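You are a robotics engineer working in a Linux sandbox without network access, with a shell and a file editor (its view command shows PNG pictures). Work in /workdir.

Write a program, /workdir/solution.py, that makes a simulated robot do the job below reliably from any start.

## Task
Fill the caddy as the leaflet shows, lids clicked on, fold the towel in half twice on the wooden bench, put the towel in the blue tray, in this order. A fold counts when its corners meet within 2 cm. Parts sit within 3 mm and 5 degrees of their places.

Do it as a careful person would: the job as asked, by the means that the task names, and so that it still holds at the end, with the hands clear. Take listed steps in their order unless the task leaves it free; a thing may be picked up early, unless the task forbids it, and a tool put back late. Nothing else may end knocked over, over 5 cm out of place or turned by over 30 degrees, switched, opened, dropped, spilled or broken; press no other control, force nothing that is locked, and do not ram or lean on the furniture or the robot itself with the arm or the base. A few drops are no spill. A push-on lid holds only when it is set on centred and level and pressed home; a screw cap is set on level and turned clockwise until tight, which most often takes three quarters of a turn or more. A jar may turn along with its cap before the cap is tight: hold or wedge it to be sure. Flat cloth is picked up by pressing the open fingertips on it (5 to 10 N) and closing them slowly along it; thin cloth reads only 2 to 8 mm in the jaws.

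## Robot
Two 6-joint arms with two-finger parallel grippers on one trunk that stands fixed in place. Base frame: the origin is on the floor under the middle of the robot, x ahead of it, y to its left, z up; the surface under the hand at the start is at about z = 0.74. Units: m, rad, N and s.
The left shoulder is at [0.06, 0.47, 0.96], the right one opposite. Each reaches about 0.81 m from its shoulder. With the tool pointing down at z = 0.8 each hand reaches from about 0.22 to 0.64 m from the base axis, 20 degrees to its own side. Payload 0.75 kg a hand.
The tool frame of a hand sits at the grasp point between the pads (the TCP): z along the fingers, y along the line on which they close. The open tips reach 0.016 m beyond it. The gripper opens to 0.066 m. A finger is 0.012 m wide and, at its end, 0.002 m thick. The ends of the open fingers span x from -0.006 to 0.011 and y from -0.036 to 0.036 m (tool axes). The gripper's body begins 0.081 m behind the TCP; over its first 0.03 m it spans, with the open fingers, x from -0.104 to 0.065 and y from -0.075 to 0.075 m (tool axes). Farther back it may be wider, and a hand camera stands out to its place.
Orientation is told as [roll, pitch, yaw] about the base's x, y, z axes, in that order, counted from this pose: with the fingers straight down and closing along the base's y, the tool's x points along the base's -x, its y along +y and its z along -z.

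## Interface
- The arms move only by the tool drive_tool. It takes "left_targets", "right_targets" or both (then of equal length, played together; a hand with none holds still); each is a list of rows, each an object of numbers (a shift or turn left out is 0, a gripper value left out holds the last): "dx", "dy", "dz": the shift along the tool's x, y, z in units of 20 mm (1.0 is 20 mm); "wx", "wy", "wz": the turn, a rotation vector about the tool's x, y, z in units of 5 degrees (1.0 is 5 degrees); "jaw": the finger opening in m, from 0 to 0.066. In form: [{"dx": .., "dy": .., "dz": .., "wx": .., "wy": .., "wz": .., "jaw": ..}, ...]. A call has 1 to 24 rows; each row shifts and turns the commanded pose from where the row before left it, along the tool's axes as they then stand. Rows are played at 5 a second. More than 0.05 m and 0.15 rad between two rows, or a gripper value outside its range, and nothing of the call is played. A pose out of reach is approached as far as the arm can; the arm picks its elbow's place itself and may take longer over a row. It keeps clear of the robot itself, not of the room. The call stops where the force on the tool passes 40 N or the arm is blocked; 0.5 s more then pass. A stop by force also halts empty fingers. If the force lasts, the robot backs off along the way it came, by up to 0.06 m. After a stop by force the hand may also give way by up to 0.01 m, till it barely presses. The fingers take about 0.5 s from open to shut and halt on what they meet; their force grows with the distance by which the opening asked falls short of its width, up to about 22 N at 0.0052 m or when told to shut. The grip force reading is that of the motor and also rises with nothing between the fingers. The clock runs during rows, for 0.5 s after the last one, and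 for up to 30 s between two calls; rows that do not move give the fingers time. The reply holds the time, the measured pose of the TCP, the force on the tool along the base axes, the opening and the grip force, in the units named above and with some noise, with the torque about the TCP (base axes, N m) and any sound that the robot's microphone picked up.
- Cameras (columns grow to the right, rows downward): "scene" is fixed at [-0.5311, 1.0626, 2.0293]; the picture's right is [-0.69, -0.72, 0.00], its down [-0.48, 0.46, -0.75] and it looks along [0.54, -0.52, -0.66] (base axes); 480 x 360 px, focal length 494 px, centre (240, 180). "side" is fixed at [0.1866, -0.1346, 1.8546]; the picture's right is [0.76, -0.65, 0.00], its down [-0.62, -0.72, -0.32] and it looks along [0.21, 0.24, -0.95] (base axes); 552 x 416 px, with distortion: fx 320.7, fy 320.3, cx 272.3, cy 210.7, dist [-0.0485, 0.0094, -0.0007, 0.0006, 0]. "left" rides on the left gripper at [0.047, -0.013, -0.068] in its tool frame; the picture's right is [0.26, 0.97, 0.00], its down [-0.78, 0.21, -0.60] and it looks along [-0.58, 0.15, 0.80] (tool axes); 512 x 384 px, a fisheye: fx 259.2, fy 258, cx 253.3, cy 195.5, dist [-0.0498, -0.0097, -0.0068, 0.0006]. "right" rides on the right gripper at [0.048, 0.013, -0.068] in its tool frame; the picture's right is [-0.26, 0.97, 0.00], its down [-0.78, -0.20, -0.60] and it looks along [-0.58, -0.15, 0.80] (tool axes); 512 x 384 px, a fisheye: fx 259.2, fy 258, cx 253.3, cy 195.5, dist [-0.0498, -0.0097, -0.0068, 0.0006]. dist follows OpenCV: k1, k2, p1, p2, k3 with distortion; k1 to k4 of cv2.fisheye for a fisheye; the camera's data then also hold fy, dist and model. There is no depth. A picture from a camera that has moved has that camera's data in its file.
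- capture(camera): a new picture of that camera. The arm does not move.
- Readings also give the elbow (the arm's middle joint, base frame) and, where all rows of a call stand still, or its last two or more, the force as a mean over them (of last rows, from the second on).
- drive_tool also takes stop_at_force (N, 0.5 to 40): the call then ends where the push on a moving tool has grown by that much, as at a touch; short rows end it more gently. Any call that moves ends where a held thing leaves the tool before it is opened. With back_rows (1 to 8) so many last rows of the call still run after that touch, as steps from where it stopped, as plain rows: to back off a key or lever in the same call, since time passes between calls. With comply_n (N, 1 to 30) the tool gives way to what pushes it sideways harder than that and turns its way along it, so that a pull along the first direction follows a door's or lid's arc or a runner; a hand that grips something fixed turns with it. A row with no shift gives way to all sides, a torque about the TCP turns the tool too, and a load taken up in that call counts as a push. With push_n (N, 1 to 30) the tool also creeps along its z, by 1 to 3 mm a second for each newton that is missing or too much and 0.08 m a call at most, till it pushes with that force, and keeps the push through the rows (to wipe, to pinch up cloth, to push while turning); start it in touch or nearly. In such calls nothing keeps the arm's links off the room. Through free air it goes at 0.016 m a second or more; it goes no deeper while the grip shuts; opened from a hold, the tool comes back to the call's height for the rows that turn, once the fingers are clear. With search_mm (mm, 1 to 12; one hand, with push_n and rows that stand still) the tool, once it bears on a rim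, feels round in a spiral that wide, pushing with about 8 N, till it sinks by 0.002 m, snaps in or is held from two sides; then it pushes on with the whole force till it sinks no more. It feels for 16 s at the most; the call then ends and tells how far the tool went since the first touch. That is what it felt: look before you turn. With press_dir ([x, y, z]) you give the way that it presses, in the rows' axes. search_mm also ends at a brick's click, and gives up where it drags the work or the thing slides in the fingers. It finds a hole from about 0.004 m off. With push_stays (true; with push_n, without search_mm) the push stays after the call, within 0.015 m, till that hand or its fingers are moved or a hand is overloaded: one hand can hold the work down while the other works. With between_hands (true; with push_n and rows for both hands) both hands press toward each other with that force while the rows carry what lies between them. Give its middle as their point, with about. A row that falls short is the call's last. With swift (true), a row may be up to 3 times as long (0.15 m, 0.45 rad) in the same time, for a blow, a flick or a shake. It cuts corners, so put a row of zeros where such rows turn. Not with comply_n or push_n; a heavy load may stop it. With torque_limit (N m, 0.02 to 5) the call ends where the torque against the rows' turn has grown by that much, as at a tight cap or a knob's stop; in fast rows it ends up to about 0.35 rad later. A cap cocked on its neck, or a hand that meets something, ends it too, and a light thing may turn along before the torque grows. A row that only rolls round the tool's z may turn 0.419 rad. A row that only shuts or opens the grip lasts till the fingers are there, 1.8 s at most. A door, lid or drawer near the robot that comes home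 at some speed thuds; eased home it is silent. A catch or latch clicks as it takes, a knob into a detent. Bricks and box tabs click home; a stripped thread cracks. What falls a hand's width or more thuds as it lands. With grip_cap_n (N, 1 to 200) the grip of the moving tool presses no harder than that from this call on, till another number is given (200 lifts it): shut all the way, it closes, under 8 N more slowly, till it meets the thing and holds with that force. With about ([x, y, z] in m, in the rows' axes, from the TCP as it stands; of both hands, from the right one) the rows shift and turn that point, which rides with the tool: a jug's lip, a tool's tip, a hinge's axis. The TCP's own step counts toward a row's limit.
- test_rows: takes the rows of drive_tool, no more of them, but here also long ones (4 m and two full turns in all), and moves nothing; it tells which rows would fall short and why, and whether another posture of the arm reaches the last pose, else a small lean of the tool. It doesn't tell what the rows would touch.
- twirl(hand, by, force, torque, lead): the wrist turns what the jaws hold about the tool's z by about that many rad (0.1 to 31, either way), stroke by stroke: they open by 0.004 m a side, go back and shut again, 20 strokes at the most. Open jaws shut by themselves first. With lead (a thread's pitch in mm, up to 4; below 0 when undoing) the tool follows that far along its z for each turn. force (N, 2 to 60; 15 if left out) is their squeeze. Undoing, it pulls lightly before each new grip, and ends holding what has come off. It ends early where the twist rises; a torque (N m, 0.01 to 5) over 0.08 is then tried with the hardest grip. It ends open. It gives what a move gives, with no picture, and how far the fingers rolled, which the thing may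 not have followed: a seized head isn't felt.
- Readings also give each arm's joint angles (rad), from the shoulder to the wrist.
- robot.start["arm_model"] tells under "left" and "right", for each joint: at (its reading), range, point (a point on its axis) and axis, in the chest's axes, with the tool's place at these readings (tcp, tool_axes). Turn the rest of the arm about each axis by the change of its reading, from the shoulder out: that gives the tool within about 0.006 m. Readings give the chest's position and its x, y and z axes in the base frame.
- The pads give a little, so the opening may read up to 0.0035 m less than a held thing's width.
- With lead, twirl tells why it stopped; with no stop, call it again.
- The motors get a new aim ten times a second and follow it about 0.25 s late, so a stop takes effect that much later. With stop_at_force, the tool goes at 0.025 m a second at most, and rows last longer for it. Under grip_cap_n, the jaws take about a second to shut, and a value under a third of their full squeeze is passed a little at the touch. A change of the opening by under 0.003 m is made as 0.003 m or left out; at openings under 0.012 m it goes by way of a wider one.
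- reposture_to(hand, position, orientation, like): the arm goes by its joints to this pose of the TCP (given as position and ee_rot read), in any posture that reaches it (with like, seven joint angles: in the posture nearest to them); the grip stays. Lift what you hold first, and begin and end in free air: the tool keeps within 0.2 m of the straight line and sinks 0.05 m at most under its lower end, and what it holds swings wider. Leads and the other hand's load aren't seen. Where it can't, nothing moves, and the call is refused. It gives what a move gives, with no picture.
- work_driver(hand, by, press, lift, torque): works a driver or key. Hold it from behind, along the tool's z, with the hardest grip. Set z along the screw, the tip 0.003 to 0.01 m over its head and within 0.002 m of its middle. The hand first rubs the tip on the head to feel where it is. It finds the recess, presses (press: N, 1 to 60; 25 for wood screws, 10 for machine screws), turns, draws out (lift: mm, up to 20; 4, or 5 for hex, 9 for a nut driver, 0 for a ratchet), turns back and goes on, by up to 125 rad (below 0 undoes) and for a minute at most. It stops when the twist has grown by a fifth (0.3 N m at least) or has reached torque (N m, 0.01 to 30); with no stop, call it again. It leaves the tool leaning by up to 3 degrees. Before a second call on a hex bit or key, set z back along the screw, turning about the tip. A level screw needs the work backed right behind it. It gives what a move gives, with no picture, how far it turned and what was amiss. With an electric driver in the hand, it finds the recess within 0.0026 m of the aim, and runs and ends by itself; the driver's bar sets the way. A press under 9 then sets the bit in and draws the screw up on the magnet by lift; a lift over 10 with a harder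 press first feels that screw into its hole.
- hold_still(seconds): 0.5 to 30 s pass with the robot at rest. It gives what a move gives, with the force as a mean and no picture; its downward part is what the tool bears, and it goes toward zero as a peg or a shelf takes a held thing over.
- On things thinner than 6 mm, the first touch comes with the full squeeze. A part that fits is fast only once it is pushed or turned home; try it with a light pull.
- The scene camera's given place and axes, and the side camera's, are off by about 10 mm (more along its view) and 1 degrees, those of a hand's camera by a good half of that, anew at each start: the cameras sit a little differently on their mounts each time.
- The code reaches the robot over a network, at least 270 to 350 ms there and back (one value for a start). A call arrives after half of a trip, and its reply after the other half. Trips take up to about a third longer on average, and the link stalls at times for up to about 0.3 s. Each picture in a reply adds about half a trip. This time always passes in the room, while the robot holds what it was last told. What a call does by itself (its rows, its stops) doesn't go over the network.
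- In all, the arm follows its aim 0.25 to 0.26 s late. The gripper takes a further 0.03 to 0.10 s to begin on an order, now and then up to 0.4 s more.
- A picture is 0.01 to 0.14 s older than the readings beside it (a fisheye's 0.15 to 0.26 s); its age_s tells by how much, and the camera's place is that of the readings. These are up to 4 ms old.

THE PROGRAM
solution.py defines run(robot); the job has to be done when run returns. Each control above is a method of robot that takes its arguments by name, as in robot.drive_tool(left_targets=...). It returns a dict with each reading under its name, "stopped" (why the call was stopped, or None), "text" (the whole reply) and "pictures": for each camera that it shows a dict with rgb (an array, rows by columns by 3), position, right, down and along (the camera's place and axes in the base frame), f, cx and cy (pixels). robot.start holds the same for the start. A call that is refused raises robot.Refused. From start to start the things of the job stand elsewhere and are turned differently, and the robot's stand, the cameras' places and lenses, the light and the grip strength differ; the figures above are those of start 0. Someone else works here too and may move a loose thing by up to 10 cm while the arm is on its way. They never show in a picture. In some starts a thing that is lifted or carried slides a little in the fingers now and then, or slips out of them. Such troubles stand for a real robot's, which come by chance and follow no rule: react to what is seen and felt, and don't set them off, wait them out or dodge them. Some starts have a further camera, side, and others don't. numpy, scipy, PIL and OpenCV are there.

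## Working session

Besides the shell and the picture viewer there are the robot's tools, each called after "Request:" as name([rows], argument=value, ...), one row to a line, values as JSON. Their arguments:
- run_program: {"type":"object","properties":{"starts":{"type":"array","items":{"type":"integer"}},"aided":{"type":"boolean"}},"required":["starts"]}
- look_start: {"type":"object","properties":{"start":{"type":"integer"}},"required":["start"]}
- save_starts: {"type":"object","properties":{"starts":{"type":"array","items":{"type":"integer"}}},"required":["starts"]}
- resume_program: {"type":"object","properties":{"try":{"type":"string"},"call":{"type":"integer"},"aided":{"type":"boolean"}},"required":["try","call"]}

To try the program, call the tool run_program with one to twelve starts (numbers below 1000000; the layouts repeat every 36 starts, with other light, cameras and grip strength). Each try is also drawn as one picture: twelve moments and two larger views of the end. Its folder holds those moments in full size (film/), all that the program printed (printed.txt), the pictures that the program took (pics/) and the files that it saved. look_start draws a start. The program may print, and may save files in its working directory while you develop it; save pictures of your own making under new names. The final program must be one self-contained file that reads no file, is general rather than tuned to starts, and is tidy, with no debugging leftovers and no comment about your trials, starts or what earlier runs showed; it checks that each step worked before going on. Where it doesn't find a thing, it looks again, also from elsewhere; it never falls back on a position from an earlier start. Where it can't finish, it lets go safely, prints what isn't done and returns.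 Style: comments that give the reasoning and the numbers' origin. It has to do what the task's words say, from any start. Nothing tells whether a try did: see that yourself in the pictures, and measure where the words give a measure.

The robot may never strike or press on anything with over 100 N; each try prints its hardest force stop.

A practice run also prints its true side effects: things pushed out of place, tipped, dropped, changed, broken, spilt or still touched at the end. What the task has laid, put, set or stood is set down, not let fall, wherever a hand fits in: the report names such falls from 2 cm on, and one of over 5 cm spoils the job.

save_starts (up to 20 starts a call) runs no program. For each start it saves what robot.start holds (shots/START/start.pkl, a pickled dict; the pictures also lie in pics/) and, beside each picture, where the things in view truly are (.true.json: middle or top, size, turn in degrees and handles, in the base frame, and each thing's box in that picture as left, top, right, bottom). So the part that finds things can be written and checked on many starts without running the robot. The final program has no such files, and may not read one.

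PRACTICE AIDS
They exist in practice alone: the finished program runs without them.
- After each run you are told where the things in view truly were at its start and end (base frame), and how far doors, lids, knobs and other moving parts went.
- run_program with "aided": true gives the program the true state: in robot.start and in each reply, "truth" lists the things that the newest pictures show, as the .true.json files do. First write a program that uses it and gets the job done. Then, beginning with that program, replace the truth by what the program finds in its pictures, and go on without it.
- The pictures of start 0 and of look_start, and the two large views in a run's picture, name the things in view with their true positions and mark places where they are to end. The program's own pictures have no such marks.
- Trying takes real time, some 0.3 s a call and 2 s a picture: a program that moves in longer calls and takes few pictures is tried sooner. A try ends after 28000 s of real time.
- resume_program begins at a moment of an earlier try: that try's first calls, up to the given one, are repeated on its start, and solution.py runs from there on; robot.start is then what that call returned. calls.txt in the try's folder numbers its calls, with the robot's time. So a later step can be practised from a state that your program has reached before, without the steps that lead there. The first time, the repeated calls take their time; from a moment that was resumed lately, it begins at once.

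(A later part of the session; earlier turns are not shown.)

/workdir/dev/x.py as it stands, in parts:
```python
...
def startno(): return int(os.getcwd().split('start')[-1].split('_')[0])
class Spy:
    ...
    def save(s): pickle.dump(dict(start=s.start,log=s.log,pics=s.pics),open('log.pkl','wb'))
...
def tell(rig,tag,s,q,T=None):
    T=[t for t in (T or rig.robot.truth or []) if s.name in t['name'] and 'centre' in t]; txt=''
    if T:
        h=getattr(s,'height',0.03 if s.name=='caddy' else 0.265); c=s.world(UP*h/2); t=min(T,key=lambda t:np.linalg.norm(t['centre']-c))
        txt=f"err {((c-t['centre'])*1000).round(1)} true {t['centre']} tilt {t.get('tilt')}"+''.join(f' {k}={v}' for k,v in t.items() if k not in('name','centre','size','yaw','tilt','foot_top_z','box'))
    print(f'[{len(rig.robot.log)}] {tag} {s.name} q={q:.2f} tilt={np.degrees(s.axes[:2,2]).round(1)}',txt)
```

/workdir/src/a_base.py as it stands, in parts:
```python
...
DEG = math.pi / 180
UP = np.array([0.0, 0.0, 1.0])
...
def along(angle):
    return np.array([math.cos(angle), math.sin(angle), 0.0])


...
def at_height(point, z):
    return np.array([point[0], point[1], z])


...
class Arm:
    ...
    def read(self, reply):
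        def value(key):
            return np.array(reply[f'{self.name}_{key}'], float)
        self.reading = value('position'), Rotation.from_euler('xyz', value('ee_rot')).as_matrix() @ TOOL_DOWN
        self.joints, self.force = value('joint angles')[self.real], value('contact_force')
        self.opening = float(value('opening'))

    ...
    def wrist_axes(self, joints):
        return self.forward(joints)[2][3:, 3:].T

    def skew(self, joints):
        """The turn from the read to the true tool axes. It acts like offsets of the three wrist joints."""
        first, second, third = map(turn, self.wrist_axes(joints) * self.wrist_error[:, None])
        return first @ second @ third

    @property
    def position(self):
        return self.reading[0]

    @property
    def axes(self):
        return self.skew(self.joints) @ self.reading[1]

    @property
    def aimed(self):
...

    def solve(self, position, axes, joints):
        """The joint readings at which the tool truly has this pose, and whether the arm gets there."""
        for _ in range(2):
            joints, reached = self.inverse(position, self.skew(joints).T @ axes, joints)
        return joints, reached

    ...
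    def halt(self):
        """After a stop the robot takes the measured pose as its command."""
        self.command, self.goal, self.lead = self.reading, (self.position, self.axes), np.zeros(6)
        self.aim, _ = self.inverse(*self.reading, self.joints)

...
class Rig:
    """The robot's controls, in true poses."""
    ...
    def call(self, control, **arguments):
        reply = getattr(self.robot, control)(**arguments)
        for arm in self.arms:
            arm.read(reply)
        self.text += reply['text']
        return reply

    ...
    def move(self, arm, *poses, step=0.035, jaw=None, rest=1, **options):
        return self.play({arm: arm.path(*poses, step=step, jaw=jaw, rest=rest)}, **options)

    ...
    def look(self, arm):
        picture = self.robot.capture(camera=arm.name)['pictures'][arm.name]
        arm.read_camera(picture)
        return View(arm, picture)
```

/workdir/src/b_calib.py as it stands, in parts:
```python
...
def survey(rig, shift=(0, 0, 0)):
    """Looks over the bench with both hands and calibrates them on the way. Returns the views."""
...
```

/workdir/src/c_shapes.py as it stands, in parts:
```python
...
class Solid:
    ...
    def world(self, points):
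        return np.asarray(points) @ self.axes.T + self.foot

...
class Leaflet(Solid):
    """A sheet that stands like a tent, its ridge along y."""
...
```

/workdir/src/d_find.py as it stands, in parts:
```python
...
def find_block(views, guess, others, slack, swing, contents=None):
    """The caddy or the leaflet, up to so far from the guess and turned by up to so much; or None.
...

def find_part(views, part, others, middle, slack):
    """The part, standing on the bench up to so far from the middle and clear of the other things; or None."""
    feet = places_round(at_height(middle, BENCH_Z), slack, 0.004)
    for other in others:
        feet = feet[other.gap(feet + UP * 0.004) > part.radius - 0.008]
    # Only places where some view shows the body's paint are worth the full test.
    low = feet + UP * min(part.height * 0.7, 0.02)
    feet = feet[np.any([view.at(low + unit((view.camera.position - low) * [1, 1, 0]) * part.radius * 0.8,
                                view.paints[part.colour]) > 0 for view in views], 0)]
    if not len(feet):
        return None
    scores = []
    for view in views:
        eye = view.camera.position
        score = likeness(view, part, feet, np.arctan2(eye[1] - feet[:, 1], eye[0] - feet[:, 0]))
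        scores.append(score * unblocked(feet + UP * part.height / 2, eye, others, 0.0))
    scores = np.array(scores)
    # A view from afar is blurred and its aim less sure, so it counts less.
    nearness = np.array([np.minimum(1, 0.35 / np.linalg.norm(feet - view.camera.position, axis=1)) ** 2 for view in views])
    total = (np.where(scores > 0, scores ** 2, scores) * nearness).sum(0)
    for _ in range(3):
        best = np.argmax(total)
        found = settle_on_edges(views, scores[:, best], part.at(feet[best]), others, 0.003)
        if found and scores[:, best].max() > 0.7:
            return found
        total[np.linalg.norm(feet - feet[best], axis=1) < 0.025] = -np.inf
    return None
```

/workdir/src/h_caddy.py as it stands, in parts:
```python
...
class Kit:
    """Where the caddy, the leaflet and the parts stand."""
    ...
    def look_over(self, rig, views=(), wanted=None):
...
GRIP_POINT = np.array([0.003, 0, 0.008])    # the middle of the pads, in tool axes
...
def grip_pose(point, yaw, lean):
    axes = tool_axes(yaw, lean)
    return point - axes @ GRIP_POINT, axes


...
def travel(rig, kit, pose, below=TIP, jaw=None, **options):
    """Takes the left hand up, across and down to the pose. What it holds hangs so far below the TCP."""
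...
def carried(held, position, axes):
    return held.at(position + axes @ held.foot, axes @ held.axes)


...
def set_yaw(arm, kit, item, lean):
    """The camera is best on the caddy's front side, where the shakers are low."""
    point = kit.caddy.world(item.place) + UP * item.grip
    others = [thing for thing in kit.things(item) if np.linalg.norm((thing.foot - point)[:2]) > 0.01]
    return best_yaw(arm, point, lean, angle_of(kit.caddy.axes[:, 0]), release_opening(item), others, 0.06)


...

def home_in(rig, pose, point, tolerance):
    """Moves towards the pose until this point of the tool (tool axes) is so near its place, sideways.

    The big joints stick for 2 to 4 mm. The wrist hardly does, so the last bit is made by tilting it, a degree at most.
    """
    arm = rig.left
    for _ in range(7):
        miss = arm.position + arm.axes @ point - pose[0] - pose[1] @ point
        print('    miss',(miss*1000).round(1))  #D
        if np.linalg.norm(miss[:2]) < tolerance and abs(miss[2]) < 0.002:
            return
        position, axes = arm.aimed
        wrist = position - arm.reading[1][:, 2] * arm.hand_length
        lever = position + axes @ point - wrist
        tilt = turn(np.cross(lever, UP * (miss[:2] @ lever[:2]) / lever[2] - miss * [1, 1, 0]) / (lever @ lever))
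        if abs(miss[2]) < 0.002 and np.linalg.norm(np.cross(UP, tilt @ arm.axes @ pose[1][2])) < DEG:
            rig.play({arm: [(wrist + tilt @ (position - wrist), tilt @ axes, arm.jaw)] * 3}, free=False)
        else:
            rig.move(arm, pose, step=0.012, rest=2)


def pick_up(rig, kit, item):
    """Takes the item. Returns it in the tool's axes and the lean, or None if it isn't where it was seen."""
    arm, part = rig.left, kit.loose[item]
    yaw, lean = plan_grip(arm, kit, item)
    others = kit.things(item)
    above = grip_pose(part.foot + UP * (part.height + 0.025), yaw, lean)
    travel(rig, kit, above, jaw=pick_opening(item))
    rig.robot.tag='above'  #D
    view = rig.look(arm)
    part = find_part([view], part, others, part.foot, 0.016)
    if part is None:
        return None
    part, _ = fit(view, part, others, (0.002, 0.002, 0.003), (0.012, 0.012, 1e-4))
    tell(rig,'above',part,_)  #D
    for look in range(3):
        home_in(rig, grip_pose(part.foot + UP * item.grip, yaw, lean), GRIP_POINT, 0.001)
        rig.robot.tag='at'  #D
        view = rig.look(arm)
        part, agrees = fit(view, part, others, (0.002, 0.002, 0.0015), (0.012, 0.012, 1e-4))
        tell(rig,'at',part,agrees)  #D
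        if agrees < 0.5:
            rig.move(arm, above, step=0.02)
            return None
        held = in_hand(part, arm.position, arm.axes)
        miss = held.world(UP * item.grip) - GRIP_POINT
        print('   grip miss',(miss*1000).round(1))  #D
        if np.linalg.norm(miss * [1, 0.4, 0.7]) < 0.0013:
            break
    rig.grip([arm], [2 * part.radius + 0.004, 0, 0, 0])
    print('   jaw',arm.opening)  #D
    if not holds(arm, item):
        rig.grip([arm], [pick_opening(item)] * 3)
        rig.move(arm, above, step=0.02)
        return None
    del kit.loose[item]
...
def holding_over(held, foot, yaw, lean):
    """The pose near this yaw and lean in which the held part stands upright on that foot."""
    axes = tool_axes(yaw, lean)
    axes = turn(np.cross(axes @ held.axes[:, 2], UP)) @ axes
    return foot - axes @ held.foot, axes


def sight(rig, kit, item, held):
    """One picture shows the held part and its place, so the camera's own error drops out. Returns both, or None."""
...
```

```bash
cd /workdir; cat solution.py; tail -30 runs/029_start3/out.txt; sed -n 1,60p runs/025_start1/out.txt
```

```text
exec(open('/workdir/dev/x.py').read())
def run(robot):
    global PLAY
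    sp=Spy(robot); rig=Rig(sp); L,R=rig.arms; rng=np.random.default_rng(startno()); res={}
    foot=GRIP_POINT+tool_axes(0,15*DEG).T@(-UP*0.05); P0=PLAY.copy()
    try:
        for n in range(8):
            base=np.array([rng.uniform(0.25,0.46),rng.uniform(0.30,0.50),0.885]); axes=tool_axes(rng.choice([0,30,-30])*DEG,15*DEG)
            for mode in ('learn','g0','g.5','g.9','nolead'):
                PLAY=P0
                T=base+rng.normal(size=3)*0.001
                pose=lambda h,d=0:(T+UP*h+d-axes@foot,axes)
                miss=lambda:L.position+L.axes@foot-T
                rig.move(L,pose(0.04,np.array([0.03,0.03,0])*rng.normal(size=3)),pose(0.03),rest=2)
                rig.move(L,pose(0.013),step=0.012); rig.call('hold_still',seconds=1.0)
                out=[miss()]; d=-miss()*0; h0=0.013
                for h in (0.009,0.006,0.003,-0.001):
                    if mode=='learn': rig.move(L,pose(h))
                    else:
                        g={'g0':0,'g.5':0.5,'g.9':0.9,'nolead':0.8}[mode]
                        if h0!=0.013: d=d-g*(out[-1]-UP*h0)
                        if mode=='nolead' and h0!=0.013:
                            PLAY=P0*0; L.droop=L.droop+L.lead
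                        rig.move(L,pose(h,d),free=False)
                        if mode=='nolead': L.droop=L.droop
                    out.append(miss()); h0=h
                res.setdefault(mode,[]).append(out)
        for m,v in res.items():
            v=np.array(v)*1000; print(m,'lat rms',np.sqrt((v[...,:2]**2).sum(-1).mean(0)).round(2),'last',np.hypot(v[:,-1,0],v[:,-1,1]).round(1),'mean',v[:,-1].mean(0).round(1),'z sd',v[...,2].std(0).round(1))
    finally: sp.save()
learn lat rms [2.27 1.07 0.88 1.04 0.55] last [0.7 0.4 0.4 0.5 0.3 0.6 0.6 0.6] mean [-0.2  0.  -0.5] z sd [1.9 0.5 0.9 0.7 0.8]
g0 lat rms [2.39 1.11 1.19 1.16 1.38] last [1.2 1.6 2.1 1.3 0.5 1.  1.2 1.4] mean [-0.3  0.5 -0.6] z sd [0.7 0.8 0.6 0.8 1.1]
g.5 lat rms [1.93 0.54 0.6  1.07 1.03] last [0.4 0.4 1.4 1.  0.6 1.9 1.  0.3] mean [ 0.1 -0.1 -0.5] z sd [1.1 0.4 0.6 0.5 0.6]
g.9 lat rms [2.4  1.29 0.63 0.83 0.94] last [1.7 0.2 1.  0.7 0.4 0.1 1.4 0.8] mean [ 0.   0.1 -0.5] z sd [1.6 1.  0.9 1.  0.3]
nolead lat rms [1.81 1.1  0.91 1.03 1.15] last [0.8 1.2 0.8 1.1 0.4 0.7 2.1 1.2] mean [ 0.2 -0.2 -0.4] z sd [2.4 0.5 0.7 0.6 0.8]
[15] found caddy q=0.00 tilt=[0. 0.] err [-1.1 -1.6  0. ] true [0.336, 0.405, 0.755] tilt 0
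[15] found leaflet q=0.00 tilt=[0. 0.] 
[15] found syrup bottle q=0.00 tilt=[0. 0.] err [ 2.6 -0.7 -0. ] true [0.757, 0.385, 0.799] tilt 0
[15] found oil bottle q=0.00 tilt=[0. 0.] err [ 0.6 -1.8 -0. ] true [0.587, 0.401, 0.799] tilt 0
[15] found cocoa shaker q=0.00 tilt=[0. 0.] err [-0.2 -1.8  0. ] true [0.484, 0.4, 0.772] tilt 0
[15] found sugar shaker q=0.00 tilt=[0. 0.] err [0.4 1.7 0. ] true [0.555, 0.505, 0.772] tilt 0
[15] found bottle lid q=0.00 tilt=[0. 0.] err [ 0.  -1.9 -0.1] true [0.525, 0.315, 0.757] tilt 0
[15] found bottle lid q=0.00 tilt=[0. 0.] err [ 2.9  2.8 -0.1] true [0.649, 0.578, 0.757] tilt 0
[15] found shaker lid q=0.00 tilt=[0. 0.] err [0.9 0.3 0.2] true [0.446, 0.489, 0.747] tilt 0
[15] found shaker lid q=0.00 tilt=[0. 0.] err [-1.   0.5  0.2] true [0.278, 0.556, 0.747] tilt 0
label 0 1.0 [-0.07  0.18  3.82]
plan syrup bottle [0.7596 0.3843 0.74  ] 8.7 [-7. 40.]
[20] above syrup bottle q=0.77 tilt=[ 0.4 -0.4] err [0.2 4.8 3.7] true [0.757, 0.385, 0.799] tilt 0
    miss [  1.  -11.6  62.6]
    miss [0.  1.9 3.4]
    miss [0.4 2.5 0.7]
    miss [-1.2  0.2 -1.7]
    miss [-1.6 -1.3 -2.1]
    miss [-1.4  0.2 -2.4]
    miss [ 0.2 -0.4 -1. ]
[27] at syrup bottle q=0.77 tilt=[-0.  -0.7] err [1.1 5.  4. ] true [0.757, 0.385, 0.799] tilt 0
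   grip miss [-1.   0.1  0.2]
   jaw 0.0389
set yaw 60.578758412655645
[31] held syrup bottle q=0.85 tilt=[0.2 1.6] err [-6.7  0.5 -3.7] true [0.369, 0.433, 0.862] tilt 1
[31] caddy caddy q=1.00 tilt=[-0.2  0.2] err [-7.7  0.3 -3.8] true [0.336, 0.405, 0.755] tilt 0
   off [ 2.8 -4.5 55.1] place [0.3593 0.4363 0.7442] held [-0.3 -0.3  0.2]
    miss [ 2.8 -4.5 28.1]
    miss [ 0.3 -1.3  1. ]
    miss [-0.  -0.3  1. ]
[34] held syrup bottle q=0.86 tilt=[0.1 0.1] err [-7.8  0.7 -4.1] true [0.367, 0.436, 0.836] tilt 0
[34] caddy caddy q=1.00 tilt=[0.1 0.1] err [-8.5  0.6 -3.9] true [0.336, 0.405, 0.755] tilt 0
   off [ 0.7 -0.1 28.9] place [0.3584 0.4367 0.744 ] held [-0.1  0.  -0. ]
    miss [ 0.7 -0.1  1.9]
    miss [-0.6  0.9  1.5]
    miss [ 1.3 -0.   1.6]
    miss [ 0.3 -0.3  1.2]
    miss [-0.2 -0.4  0.9]
    miss [-1.2  0.5  1. ]
    miss [-1.2  0.5  0.9]
[42] held syrup bottle q=0.86 tilt=[ 0.2 -0.1] err [-7.8  0.2 -4.6] true [0.366, 0.437, 0.835] tilt 0
[42] caddy caddy q=0.99 tilt=[0.1 0.1] err [-8.4  0.5 -4.1] true [0.336, 0.405, 0.755] tilt 0
   off [-0.5  0.7 27.7] place [0.3585 0.4366 0.7437] held [-0.1  0.1  0.1]
    miss [-0.5  0.7  0.7]
    miss [ 1.5 -1.  -0.3]
    miss [-1.1 -0.5 -0.3]
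    miss [-0.5  1.3  0.3]
    miss [ 1.6 -0.3  0.2]
    miss [ 0.5 -0.8 -0.3]
    miss [ 0.4 -0.8 -0.3]
[50] held syrup bottle q=0.86 tilt=[ 0.2 -0.2] err [-7.2  0.7 -4.6] true [0.365, 0.437, 0.835] tilt 1
[50] caddy caddy q=0.99 tilt=[0.1 0.1] err [-8.4  0.6 -4. ] true [0.336, 0.405, 0.755] tilt 0
   off [-0.8  1.3 27.5] place [0.3584 0.4367 0.7438] held [-0. -0. -0.]
    miss [-0.8  1.3  0.5]
    miss [-0.9  0.5 -0. ]
    miss [-0.2  0.2 -0. ]
   lower 0.018 0.0 [ 2.  -1.3 20.2] [-0.2  0.1  3.9] 0.0388
   lower 0.0 2.0 [ 0.5 -1.8  0.4] [1.4 0.7 1.3] 0.0388
[55] in syrup bottle q=0.00 tilt=[-0.1  0.3] err [-7.9  1.  -4.1] true [0.367, 0.435, 0.808] tilt 0
   lower 0.0 0.0 [ 0.5 -1.8  0.2] [ 0.9 -0.3  0.4] 0.0388
```

```bash
cd /workdir; for s in 0 1 2 3; do echo start $s; grep -E "^plan|lower|heard|STOPPED|after " runs/025_start$s/out.txt | cut -c1-150 | sed 's/  */ /g'; done | head -150
```

```text
start 0
plan syrup bottle [0.5819 0.3353 0.74 ] 10.0 [-14. 15.]
plan syrup bottle [0.5808 0.3325 0.74 ] 10.0 [-15. 15.]
plan syrup bottle [0.5804 0.3327 0.74 ] 10.0 [-15. 15.]
 lower 0.018 0.0 [ 3.3 -1.4 22.3] [-2.9 0.4 9.3] 0.0391
 lower 0.0 2.0 [15.9 -4.1 17.1] [-4.6 -0.7 24.1] 0.0391
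 lower 0.0 0.0 [16. -4.1 17. ] [-4.9 0.7 22.8] 0.0391
[71] after syrup bottle q=0.00 tilt=[0. 0.] err [52.4 4.8 16. ] true [0.359, 0.394, 0.79] tilt 90
plan oil bottle [0.5476 0.6273 0.74 ] 10.0 [18. 15.]
[80] STOPPED stopped in row 5 (left hand): the held thing left the tool; the commanded pose is now the measured one
start 1
plan syrup bottle [0.7596 0.3843 0.74 ] 8.7 [-7. 40.]
 lower 0.018 0.0 [ 2. -1.3 20.2] [-0.2 0.1 3.9] 0.0388
 lower 0.0 2.0 [ 0.5 -1.8 0.4] [1.4 0.7 1.3] 0.0388
 lower 0.0 0.0 [ 0.5 -1.8 0.2] [ 0.9 -0.3 0.4] 0.0388
[59] after syrup bottle q=0.00 tilt=[0. 0.] err [-8.6 1.7 -4.2] true [0.367, 0.435, 0.807] tilt 0
plan oil bottle [0.5876 0.3992 0.74 ] 10.0 [-8. 15.]
 lower 0.018 0.0 [-1.4 -0.3 17.7] [1.3 0.7 3. ] 0.039
 lower 0.0 2.0 [-1.7 -0.4 -0.1] [0.1 1.7 2.7] 0.039
 lower 0.0 0.0 [-1.7 -0.4 -0.1] [2.1 0.7 3.4] 0.039
[85] after oil bottle q=0.00 tilt=[0. 0.] err [-1.4 -1. 0.1] true [0.366, 0.374, 0.807] tilt 0
plan sugar shaker [0.5554 0.5067 0.74 ] 10.0 [ 4. 15.]
 lower 0.018 0.0 [-0.7 -0.6 18.3] [0.4 0.8 3.3] 0.0388
 lower 0.0 2.0 [-1.5 -2.2 0.3] [-0.8 0.6 2.4] 0.0388
 lower 0.0 0.0 [-1.5 -2.2 0.2] [-0.7 0.5 3.1] 0.0388
[112] after sugar shaker q=0.00 tilt=[0. 0.] err [-1.8 0.8 -0.2] true [0.304, 0.434, 0.78] tilt 0
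plan cocoa shaker [0.4838 0.3982 0.74 ] 10.0 [-10. 15.]
 lower 0.018 0.0 [-0.2 -0.3 18.6] [2.5 0.2 3.3] 0.0386
 lower 0.0 2.0 [-0.6 -1. 0.8] [ 0.9 -1. 7.9] 0.0386
 lower 0.0 0.0 [-1.1 -1.3 1. ] [0.1 0.4 4.2] 0.0386
[131] after cocoa shaker q=0.00 tilt=[0. 0.] err [-2.3 -1. -0.6] true [0.304, 0.373, 0.78] tilt 0
plan bottle lid [0.525 0.3131 0.74 ] 10.0 [-19. 15.]
 lower 0.0072 0.0 [-1. 0.5 7. ] [0.5 1.2 3.7] 0.0298
 lower 0.0 4 [-0.7 0.6 0.5] [-0.1 0.7 6.2] 0.0298
[155] heard: snap
 lower 0.0 10 [-1.1 0. -0.6] [-2. -0.2 12.3] 0.0298
 lower 0.0 0.0 [-0.9 -0. -0.4] [ 0.5 -0.6 4.7] 0.0298
[160] after bottle lid q=0.00 tilt=[0. 0.] err [-0. 1.2 2. ] true [0.367, 0.435, 0.854] tilt 0
plan bottle lid [0.6519 0.5808 0.74 ] 10.0 [11. 15.]
plan bottle lid [0.5797 0.5354 0.74 ] 10.0 [ 7. 15.]
 lower 0.0072 0.0 [ 0.1 -0. 6.7] [0.8 1.5 3.3] 0.0297
 lower 0.0 4 [-0.2 0.3 0.2] [-0.1 1.4 8.6] 0.0297
[184] heard: snap
 lower 0.0 10 [-0.5 0.5 -0.9] [ 1.7 0.9 10.7] 0.0297
 lower 0.0 0.0 [-0.4 0.5 -0.8] [0.8 0.6 6.8] 0.0297
[189] after bottle lid q=0.00 tilt=[0. 0.] err [-1.1 -0.7 2.3] true [0.366, 0.374, 0.854] tilt 0
plan shaker lid [0.4477 0.4891 0.74 ] 8.2 [-87. 15.]
 lower 0.004 0.0 [-0.1 -0.2 3.6] [2. 1.9 3.3] 0.0398
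[201] heard: snap
 lower 0.0 4 [ 0.6 -0.2 0.6] [ 0.1 2.5 10.5] 0.0398
 lower 0.0 0.0 [ 0.6 -0.1 0.6] [0.2 2.9 6.5] 0.0398
[206] after shaker lid q=0.00 tilt=[0. 0.] err [-0.9 0.7 0.6] true [0.304, 0.434, 0.811] tilt 0
plan shaker lid [0.2782 0.5551 0.74 ] 9.0 [-29. 15.]
 lower 0.004 0.0 [-0.1 0.5 3.2] [ 1.3 -0.3 2.6] 0.0401
 lower 0.0 4 [ 1.3 -0.2 0.9] [ 0.2 0.8 11.5] 0.0401
[238] heard: snap
 lower 0.0 10 [-0.1 -0.3 -0.5] [-0.7 -1.4 13.2] 0.0401
 lower 0.0 0.0 [ 0. -0.3 -0.4] [-0.3 0.5 7.2] 0.0401
[243] after shaker lid q=0.00 tilt=[0. 0.] err [-2.2 -1. 1.5] true [0.305, 0.373, 0.811] tilt 0
start 2
plan syrup bottle [0.6068 0.4967 0.74 ] 10.0 [ 3. 15.]
 lower 0.018 0.0 [-0.3 -0.8 20.5] [ 1.8 -0.7 2.3] 0.0387
 lower 0.0 2.0 [-0.2 -0.4 0.8] [ 0.9 -0.9 4.5] 0.0387
 lower 0.0 0.0 [-0.2 -0.3 0.8] [ 0.8 -0.7 4. ] 0.0387
[51] after syrup bottle q=0.00 tilt=[0. 0.] err [ 0.1 -0.9 -0.1] true [0.453, 0.398, 0.807] tilt 0
plan oil bottle [0.5397 0.3916 0.74 ] 9.4 [-39. 15.]
 lower 0.018 0.0 [ 3.6 -0.7 22.5] [0.3 0.4 6.2] 0.0385
 lower 0.0 2.0 [14.2 -2.7 21.9] [-7.7 0.6 29. ] 0.0385
 lower 0.0 0.0 [14.8 -2.8 21.9] [-8.4 3. 24.8] 0.0385
[75] after oil bottle q=0.00 tilt=[0. 0.] err [33.3 -8.2 -3.2] true [0.422, 0.343, 0.81] tilt 44
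plan sugar shaker [0.6931 0.4262 0.74 ] 10.0 [-4. 15.]
 lower 0.018 0.0 [ 0.5 0.1 21.7] [-2.6 -0.8 12.1] 0.0385
 lower 0.0 2.0 [0.1 0.6 1.3] [-3.2 -0.5 14.2] 0.0385
 lower 0.0 0.0 [0.3 0.6 1.3] [-5.2 -0.2 12.1] 0.0385
[120] after sugar shaker q=0.00 tilt=[0. 0.] err [-1.2 -1.4 -0.2] true [0.393, 0.396, 0.78] tilt 0
plan cocoa shaker [0.6294 0.3799 0.74 ] 10.0 [-9. 15.]
[135] STOPPED stopped in row 3 (left hand): the force on the tool passed its limit at 44 N (the readings are from after the stop); the commanded pose 
[136] STOPPED stopped in row 5 (left hand): the force on the tool passed its limit at 40 N (the readings are from after the stop); the commanded pose 
[137] STOPPED stopped in row 4 (left hand): the force on the tool passed its limit at 40 N (the readings are from after the stop); the commanded pose 
[138] STOPPED stopped in row 4 (left hand): the force on the tool passed its limit at 42 N (the readings are from after the stop); the commanded pose 
[140] STOPPED stopped in row 3 (left hand): the force on the tool passed its limit at 40 N (the readings are from after the stop); the commanded pose 
[141] STOPPED stopped in row 4 (left hand): the force on the tool passed its limit at 40 N (the readings are from after the stop); the commanded pose 
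start 3
plan syrup bottle [0.4795 0.3318 0.74 ] 10.0 [-18. 15.]
 lower 0.018 0.0 [ 2.3 -0.2 21.7] [-4. 1.5 12.3] 0.0391
 lower 0.0 2.0 [ 0.7 -1.3 2.2] [-0.1 -1.5 1.3] 0.0391
 lower 0.0 0.0 [ 0.3 -0.7 1.6] [-1.6 1.5 1.1] 0.0391
[45] after syrup bottle q=0.00 tilt=[0. 0.] err [-0. -2.1 -0.3] true [0.304, 0.353, 0.807] tilt 0
plan oil bottle [0.5711 0.4304 0.74 ] 10.0 [-4. 15.]
 lower 0.018 0.0 [-0.5 -1.1 21. ] [ 1.4 -1.9 3.1] 0.0391
 lower 0.0 2.0 [-1.6 0.6 2.3] [ 1.5 -2.2 2.8] 0.0391
 lower 0.0 0.0 [-0.5 1.1 2. ] [ 0. -1.3 2.6] 0.0391
[74] after oil bottle q=0.00 tilt=[0. 0.] err [-0.4 -3.4 -0.1] true [0.303, 0.292, 0.807] tilt 0
plan sugar shaker [0.3899 0.4002 0.74 ] 10.0 [-12. 15.]
 lower 0.018 0.0 [ 0.5 0. 20.7] [-6.9 3.9 22.6] 0.0384
 lower 0.0 2.0 [-3.2 -0.5 0.8] [-4.2 1.1 7.5] 0.0384
 lower 0.0 0.0 [-3.3 -0.7 0.6] [-0.7 1.2 0. ] 0.0384
[108] after sugar shaker q=0.00 tilt=[0. 0.] err [-1.7 -2.8 -0.5] true [0.243, 0.355, 0.78] tilt 0
plan cocoa shaker [0.4863 0.5334 0.74 ] 10.0 [ 8. 15.]
 lower 0.018 0.0 [ 0.1 -0.5 18.7] [ 0.3 -0.8 3.2] 0.0384
 lower 0.0 2.0 [-0.3 -1. 1.7] [-1.4 -0.4 6.6] 0.0384
 lower 0.0 0.0 [-0.2 -1. 1.6] [-0.7 0.3 7.2] 0.0384
[135] after cocoa shaker q=0.00 tilt=[0. 0.] err [-1.9 -2. -0.8] true [0.242, 0.292, 0.78] tilt 0
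plan bottle lid [0.4539 0.4573 0.74 ] 10.0 [-2. 15.]
 lower 0.0072 0.0 [-0.5 0.9 8.2] [ 0.9 -2.1 4.3] 0.0297
 lower 0.0 4 [0. 1.4 0.9] [-1.2 -0.9 9.5] 0.0297
[154] heard: snap
 lower 0.0 10 [-1.3 1.5 -0. ] [ 1.7 -3.5 9.4] 0.0297
 lower 0.0 0.0 [-0.8 2.4 0.2] [0.7 0.1 1. ] 0.0297
[159] after bottle lid q=0.00 tilt=[0. 0.] err [-0.3 -2.8 0.5] true [0.304, 0.354, 0.854] tilt 0
plan bottle lid [0.3822 0.4721 0.74 ] 9.6 [-20. 15.]
 lower 0.0072 0.0 [0.6 0.3 9.1] [ 0.1 -1.1 3.8] 0.0299
 lower 0.0 4 [-0.6 1.2 0.9] [-2.7 -1.2 6.6] 0.0299
[195] heard: snap
 lower 0.0 10 [-0.9 1. 0. ] [ 0.2 -2.8 10.3] 0.0299
 lower 0.0 0.0 [-0.9 1.2 0.1] [-1.1 -0.8 0.7] 0.0299
[200] after bottle lid q=0.00 tilt=[0. 0.] err [-0.7 -1.8 0.7] true [0.303, 0.292, 0.854] tilt 0
plan shaker lid [0.6486 0.3484 0.74 ] 10.0 [-12. 15.]
 lower 0.004 0.0 [ 2.5 -0.9 7.2] [-1.2 -0.3 8.9] 0.04
 lower 0.0 4 [ 2.5 -0.6 3.7] [ 0.5 -3.1 10.7] 0.04
 lower 0.0 10 [ 1.3 -0.3 1.3] [-0.1 -0.3 11.4] 0.04
[220] heard: snap
 lower 0.0 16 [ 0.3 0.2 -0.1] [ 1.7 -5.5 8.7] 0.04
 lower 0.0 0.0 [0.5 0.1 0.1] [ 1.5 -1.8 1.9] 0.04
[225] after shaker lid q=0.00 tilt=[0. 0.] err [-1.8 -3.4 -0.3] true [0.244, 0.356, 0.811] tilt 0
plan shaker lid [0.385 0.2826 0.74 ] 8.0 [-130. 15.]
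 lower 0.004 0.0 [ 3.1 -2. 6. ] [-0.9 0.1 13.3] 0.0393
 lower 0.0 4 [ 4.3 -1.6 2.4] [-0.5 1.8 20.2] 0.0393
 lower 0.0 10 [ 4.2 -1.5 2.1] [ 0. 0.9 18.1] 0.0393
 lower 0.0 16 [ 4.9 -1.3 0.8] [ 2.5 -0.4 24.1] 0.0393
 lower 0.0 24 [ 3.9 -0.5 -1.4] [ 4.3 -1.3 18.2] 0.0398
 lower 0.0 32 [ 2.9 0.2 -3.1] [ 7.9 -2.6 23.3] 0.0391
 lower 0.0 0.0 [ 2.9 0.2 -3. ] [ 5.6 -1.9 1.4] 0.0389
[283] after shaker lid q=0.00 tilt=[0. 0.] err [-25.4 10.7 22.1] true [0.266, 0.279, 0.79] tilt 90
```

```bash
cd /workdir; awk '/plan sugar/,/plan cocoa/' runs/025_start3/out.txt | grep -v "  miss"| cut -c1-170; awk '/plan sugar/,/plan cocoa/' runs/025_start2/out.txt | grep -v "  miss"| cut -c1-170;  awk '/plan shaker lid \[0.385/,/zzz/' runs/025_start3/out.txt | cut -c1-170
```

```text
plan sugar shaker [0.3899 0.4002 0.74  ] 10.0 [-12.  15.]
[76] above sugar shaker q=0.86 tilt=[-0.2  0.2] err [-0.4 -0.9  1.4] true [0.389, 0.399, 0.772] tilt 0
[79] at sugar shaker q=0.84 tilt=[-0.1 -0. ] err [-0.7 -1.   1.1] true [0.389, 0.399, 0.772] tilt 0
   grip miss [0.3 0.1 1.7]
   jaw 0.0386
set yaw -1.4309852452072735
[82] held sugar shaker q=0.93 tilt=[1.  0.5] err [-0.4 -2.4  0.7] true [0.242, 0.354, 0.831] tilt 0
[82] caddy caddy q=0.80 tilt=[-0.   0.5] err [-0.6 -2.5 -0.2] true [0.273, 0.323, 0.755] tilt 0
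   off [-1.2 -1.  52.3] place [0.2422 0.3523 0.7475] held [-0.6 -0.1  0.5]
[88] held sugar shaker q=0.95 tilt=[-1.2 -0. ] err [-2.1 -3.2  1.2] true [0.244, 0.355, 0.805] tilt 1
[88] caddy caddy q=0.85 tilt=[0.2 0.8] err [-1.8 -3.1  0. ] true [0.273, 0.323, 0.755] tilt 0
   off [ 1.5  0.2 26.5] place [0.2411 0.3517 0.7477] held [ 0.2 -0.   0.2]
[93] held sugar shaker q=0.95 tilt=[-0.7 -0. ] err [-1.5 -2.5  1.3] true [0.242, 0.354, 0.804] tilt 1
[93] caddy caddy q=0.61 tilt=[ 0.9 -0.1] err [-0.5 -3.5 -0.6] true [0.273, 0.323, 0.755] tilt 0
   off [-1.7 -0.2 25.4] place [0.2427 0.3517 0.7479] held [-0.  0.  0.]
[101] held sugar shaker q=0.95 tilt=[ 0.5 -0.1] err [-1.9 -2.3  0.7] true [0.244, 0.354, 0.805] tilt 1
[101] caddy caddy q=0.86 tilt=[-0.   0.6] err [-1.5 -2.5 -0.1] true [0.273, 0.323, 0.755] tilt 0
   off [ 0.5 -0.4 26.2] place [0.2413 0.3522 0.7475] held [-0.   0.  -0.1]
   lower 0.018 0.0 [ 0.5  0.  20.7] [-6.9  3.9 22.6] 0.0384
   lower 0.0 2.0 [-3.2 -0.5  0.8] [-4.2  1.1  7.5] 0.0384
[104] in sugar shaker q=0.00 tilt=[1.  0.3] err [-0.3 -3.  -6. ] true [0.239, 0.355, 0.786] tilt 11
   lower 0.0 0.0 [-3.3 -0.7  0.6] [-0.7  1.2  0. ] 0.0384
[108] after sugar shaker q=0.00 tilt=[0. 0.] err [-1.7 -2.8 -0.5] true [0.243, 0.355, 0.78] tilt 0
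plan cocoa shaker [0.4863 0.5334 0.74  ] 10.0 [ 8. 15.]
plan sugar shaker [0.6931 0.4262 0.74  ] 10.0 [-4. 15.]
[77] above sugar shaker q=0.83 tilt=[-0.3  0.3] err [-0.2 -0.9  1.2] true [0.693, 0.428, 0.772] tilt 0
[85] at sugar shaker q=0.85 tilt=[-0.   0.3] err [-0.  -0.6  1.1] true [0.693, 0.428, 0.772] tilt 0
   grip miss [-6.   0.5 -5.6]
[93] at sugar shaker q=0.85 tilt=[-0.   0.3] err [ 0.1 -0.7  1.1] true [0.693, 0.428, 0.772] tilt 0
   grip miss [-8.2  0.2 -8.8]
[101] at sugar shaker q=0.82 tilt=[-0.1  0.2] err [-0.3 -0.9  1.3] true [0.693, 0.428, 0.772] tilt 0
   grip miss [-6.7 -0.2 -8. ]
   jaw 0.0384
set yaw 1.999052780246225
[105] held sugar shaker q=0.90 tilt=[ 0.6 -0.6] err [ 0.1 -1.2  1.5] true [0.396, 0.401, 0.823] tilt 1
[105] caddy caddy q=0.92 tilt=[0.1 0.2] err [ 0.8 -1.3 -0.1] true [0.423, 0.366, 0.755] tilt 0
   off [ 4.   5.6 44.6] place [0.3917 0.3946 0.7479] held [-0.7 -0.4  0. ]
[113] held sugar shaker q=0.92 tilt=[-0.1 -0.2] err [-0.2 -1.   1.1] true [0.392, 0.396, 0.804] tilt 1
[113] caddy caddy q=0.65 tilt=[-0.   0.2] err [ 0.8 -1.3 -0.1] true [0.423, 0.366, 0.755] tilt 0
   off [ 0.1  0.6 25.3] place [0.3918 0.3946 0.7478] held [ 0.  0. -0.]
   lower 0.018 0.0 [ 0.5  0.1 21.7] [-2.6 -0.8 12.1] 0.0385
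   lower 0.0 2.0 [0.1 0.6 1.3] [-3.2 -0.5 14.2] 0.0385
[116] in sugar shaker q=0.00 tilt=[-0.3 -0.1] err [ 0.4 -1.2  0. ] true [0.392, 0.396, 0.781] tilt 2
   lower 0.0 0.0 [0.3 0.6 1.3] [-5.2 -0.2 12.1] 0.0385
[120] after sugar shaker q=0.00 tilt=[0. 0.] err [-1.2 -1.4 -0.2] true [0.393, 0.396, 0.78] tilt 0
plan cocoa shaker [0.6294 0.3799 0.74  ] 10.0 [-9. 15.]
plan shaker lid [0.385  0.2826 0.74  ] 8.0 [-130.   15.]
[228] above shaker lid q=0.98 tilt=[0.3 0.1] err [-1.  -0.5 -0.6] true [0.383, 0.283, 0.747] tilt 0
    miss [ 6.4  6.  24.2]
    miss [-1.7  0.5 -0.2]
    miss [-2.9  0.7 -1.8]
    miss [-2.5  0.5 -1.8]
    miss [-2.3  0.6 -1.9]
    miss [-1.8  0.4 -1.9]
    miss [-1.7  0.3 -1.5]
[236] at shaker lid q=0.94 tilt=[ 0.2 -0.4] err [-1.3 -0.5 -0.3] true [0.383, 0.283, 0.747] tilt 0
   grip miss [-0.7  1.4 -1.4]
    miss [-0.9  1.1 -1.6]
    miss [ 0.4 -0.7 -1.9]
[238] at shaker lid q=0.88 tilt=[ 0.  -0.5] err [-1.1 -0.5 -0.2] true [0.383, 0.283, 0.747] tilt 0
   grip miss [-0.4 -0.6 -1.9]
    miss [ 0.4 -0.5 -2. ]
[239] at shaker lid q=0.90 tilt=[-0.1 -0.5] err [-1.  -0.5 -0.2] true [0.383, 0.283, 0.747] tilt 0
   grip miss [-0.4 -0.6 -1.9]
   jaw 0.0393
set yaw -1.3137219592391074
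[243] held shaker lid q=0.97 tilt=[1.2 0.3] err [-1.5 -2.3  0.6] true [0.241, 0.291, 0.851] tilt 1
[243] caddy caddy q=0.85 tilt=[0.  0.7] err [-1.5 -3.  -0.4] true [0.273, 0.323, 0.755] tilt 0
[243] vessel cocoa shaker q=0.68 tilt=[0.2 0.6] err [-1.  -3.6  0.6] true [0.242, 0.293, 0.78] tilt 0
    vessel vs hole [ 1.3 -0.6  0.6]
   off [-1.8 -1.  39.7] place [0.2411 0.2897 0.8047] held [-0.6 -0.3  0.8]
    miss [-1.8 -1.  26.7]
    miss [-1.3 -1.1 -0.1]
    miss [-0.6  0.7  0.1]
    miss [-0.8 -0.3 -0.1]
    miss [0.6 0.  0.1]
    miss [-1.3  0.9 -0.2]
    miss [-0.8 -0.4 -0.3]
[251] held shaker lid q=1.00 tilt=[-0.1 -0.1] err [-1.6 -2.5  0.8] true [0.243, 0.292, 0.824] tilt 2
[251] caddy caddy q=0.77 tilt=[-0.2  0.7] err [-1.8 -2.6 -0.3] true [0.273, 0.323, 0.755] tilt 0
[251] vessel cocoa shaker q=0.84 tilt=[0.1 0.6] err [-1.7 -3.2  0.5] true [0.242, 0.293, 0.78] tilt 0
    vessel vs hole [ 1.1 -0.6  0.6]
   off [ 1.1 -0.5 13. ] place [0.2404 0.29   0.8046] held [-0.1  0.   0.3]
    miss [ 1.1 -0.5  0. ]
    miss [ 0.6 -0.6 -0.3]
    miss [-0.3  0.7 -0.4]
    miss [ 0.1 -1.1 -0.4]
    miss [-0.5  0.2 -0.4]
    miss [-0.8  0.5 -0.6]
    miss [ 1.2 -0.2 -0.6]
[259] held shaker lid q=0.89 tilt=[-1.9 -0.5] err [-2.5 -3.2  1.4] true [0.243, 0.294, 0.822] tilt 2
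[259] caddy caddy q=0.81 tilt=[-0.2  0.3] err [-1.5 -3.  -0.5] true [0.273, 0.323, 0.755] tilt 0
[259] vessel cocoa shaker q=0.78 tilt=[-0.1  0.5] err [-1.8 -3.5  0.7] true [0.242, 0.293, 0.78] tilt 0
    vessel vs hole [ 0.6 -0.3  1.2]
   off [ 0.5  1.2 11.5] place [0.2402 0.2897 0.8048] held [ 0.1 -0.1 -0.5]
    miss [ 0.5  1.2 -1.5]
    miss [-1.1  1.2 -1.5]
    miss [-1.   0.4 -1. ]
    miss [ 2.  -0.8 -0.6]
    miss [ 0.5  0.1 -1.7]
    miss [ 0.5  0.1 -1.6]
    miss [-0.8 -1.3 -2.1]
[267] held shaker lid q=0.88 tilt=[1.9 0. ] err [-1.8 -2.5  1.1] true [0.242, 0.291, 0.825] tilt 1
[267] caddy caddy q=0.80 tilt=[0.1 0.5] err [-1.4 -3.  -0.5] true [0.273, 0.323, 0.755] tilt 0
[267] vessel cocoa shaker q=0.84 tilt=[-0.   0.7] err [-1.4 -3.6  0.8] true [0.242, 0.293, 0.78] tilt 0
    vessel vs hole [ 0.7 -0.5  1. ]
   off [-0.6 -1.2 14. ] place [0.2406 0.2897 0.8049] held [-0.2  0.1  0.4]
    miss [-0.6 -1.2  1. ]
    miss [ 2.2 -2.2  2.4]
    miss [-0.6  0.4 -0.5]
    miss [-1.4  1.  -2.1]
    miss [-1.8  2.6 -2.3]
    miss [-0.2  0.   1.8]
   lower 0.004 0.0 [ 3.1 -2.   6. ] [-0.9  0.1 13.3] 0.0393
   lower 0.0 4 [ 4.3 -1.6  2.4] [-0.5  1.8 20.2] 0.0393
   lower 0.0 10 [ 4.2 -1.5  2.1] [ 0.   0.9 18.1] 0.0393
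   lower 0.0 16 [ 4.9 -1.3  0.8] [ 2.5 -0.4 24.1] 0.0393
   lower 0.0 24 [ 3.9 -0.5 -1.4] [ 4.3 -1.3 18.2] 0.0398
   lower 0.0 32 [ 2.9  0.2 -3.1] [ 7.9 -2.6 23.3] 0.0391
[279] in shaker lid q=0.00 tilt=[-0.3  0. ] err [-2.9 -3.1 -5.4] true [0.246, 0.293, 0.814] tilt 24
   lower 0.0 0.0 [ 2.9  0.2 -3. ] [ 5.6 -1.9  1.4] 0.0389
[283] after shaker lid q=0.00 tilt=[0. 0.] err [-25.4  10.7  22.1] true [0.266, 0.279, 0.79] tilt 90
```

```bash
cd /workdir; python - <<'EOF'
import re
p='src/h_caddy.py'; s=open(p).read()
a=s.index('def home_in('); b=s.index('def pick_up(')
s=s[:a]+'''def sink(rig, pose, heights, point):
    """Lowers the left hand to so high over the pose, step by step. Returns by how much this point of the tool misses.

    A joint that turns back sticks for 2 to 4 mm. Steps that all go down correct the miss to under 1 mm.
    """
    arm = rig.left
    for height in heights:
        rig.move(arm, (pose[0] + UP * height, pose[1]), step=0.012)
    return arm.position + arm.axes @ point - pose[0] - pose[1] @ point - UP * heights[-1]


'''+s[b:]
s=s.replace("""    part = find_part([view], part, others, part.foot, 0.016)
""","""    part = find_part([view], part, others, part.foot, 0.016, 0.45)
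""")
s=s.replace("""        home_in(rig, grip_pose(part.foot + UP * item.grip, yaw, lean), GRIP_POINT, 0.001)
""","""        sink(rig, grip_pose(part.foot + UP * item.grip, yaw, lean), (0.012, 0.005, 0.0), GRIP_POINT)
""")
s=s.replace("if np.linalg.norm(miss * [1, 0.4, 0.7]) < 0.0013:","if np.linalg.norm(miss / [0.0018, 0.003, 0.002]) < 1:")
open(p,'w').write(s)
p='src/d_find.py'; s=open(p).read()
s=s.replace("def find_part(views, part, others, middle, slack):","def find_part(views, part, others, middle, slack, least=0.7):")
s=s.replace("scores[:, best].max() > 0.7:","scores[:, best].max() > least:")
open(p,'w').write(s)
p='src/a_base.py'; s=open(p).read()
a=s.index('    @property\n    def aimed'); b=s.index('    def solve(')
s=s[:a]+s[b:]
open(p,'w').write(s)
EOF
cat > solution.py <<'EOF'
exec(open('/workdir/dev/x.py').read())
def run(robot):
    sp=Spy(robot); rig=Rig(sp); L,R=rig.arms; rng=np.random.default_rng(startno())
    try:
        kit=Kit(); views=survey(rig)
        kit.leaflet=find_block(views, Leaflet(rig.bench + [0.2, 0.02, 0]), [], (0.15, 0.2), 21 * DEG)
        views=kit.look_over(rig,views[::2])
        item=kit.items[(0,2,3,1)[startno()%4]]
        for _ in range(3):
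            taken=pick_up(rig,kit,item)
            if taken: break
            rig.move(L,(at_height(L.goal[0],0.95),None)); kit.look_over(rig)
        held,lean=taken
        yaw=set_yaw(L,kit,item,lean)[1]; place=kit.caddy.world(item.place)
        travel(rig,kit,holding_over(held,place+UP*(item.entry+0.028),yaw,lean),-(L.axes@held.foot)[2])
        held,place=sight(rig,kit,item,held)
        n=0
        for size in (0,0,0.002,0.002,0.002,0.002,0.0035,0.0035,0.0035,0.0035):
            n+=1; off=along(n*90*DEG+yaw)*size
            rig.move(L,holding_over(held,place+UP*(item.entry+0.02),yaw,lean),step=0.012)
            rig.move(L,holding_over(held,place+UP*(item.entry+0.013),yaw,lean),step=0.012)
            held,place=sight(rig,kit,item,held)
            pose=holding_over(held,place+off+UP*item.entry,yaw,lean)
            m=sink(rig,pose,(0.009,0.006,0.003),held.foot); F0=L.force
            def st(tag): print('  ##',tag,((carried(held,L.position,L.axes).foot-place-UP*item.entry)*1000).round(1),L.force)
            print('## off',(off*1000).round(1)); st('above')
            rig.move(L,(pose[0]-UP*0.001,None),free=False); st('-1')
            rig.move(L,(pose[0]-UP*0.005,None),free=False); st('-5')
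            if (carried(held,L.position,L.axes).foot-place)[2]>item.entry-0.003:
                t=sp.last['t']
                r=rig.call('drive_tool',left_targets=[{'jaw':0.0}]*2,push_n=5,search_mm=5,press_dir=[float(v) for v in -L.reading[1][2]])
                L.halt(); st('search'); print('  ## dt',round(sp.last['t']-t,1),[l for l in r['text'].split('\n') if 'felt' in l or 'search' in l or 'touch' in l], r['stopped'])
                rig.look(L); tell(rig,'## in',carried(held,L.position,L.axes),0); tell(rig,'## caddy',kit.caddy,0)
            rig.move(L,(at_height(L.goal[0],pose[0][2]+0.01),None),step=0.008,free=False)
    finally: sp.save()
EOF
```

```text
(no output)
```

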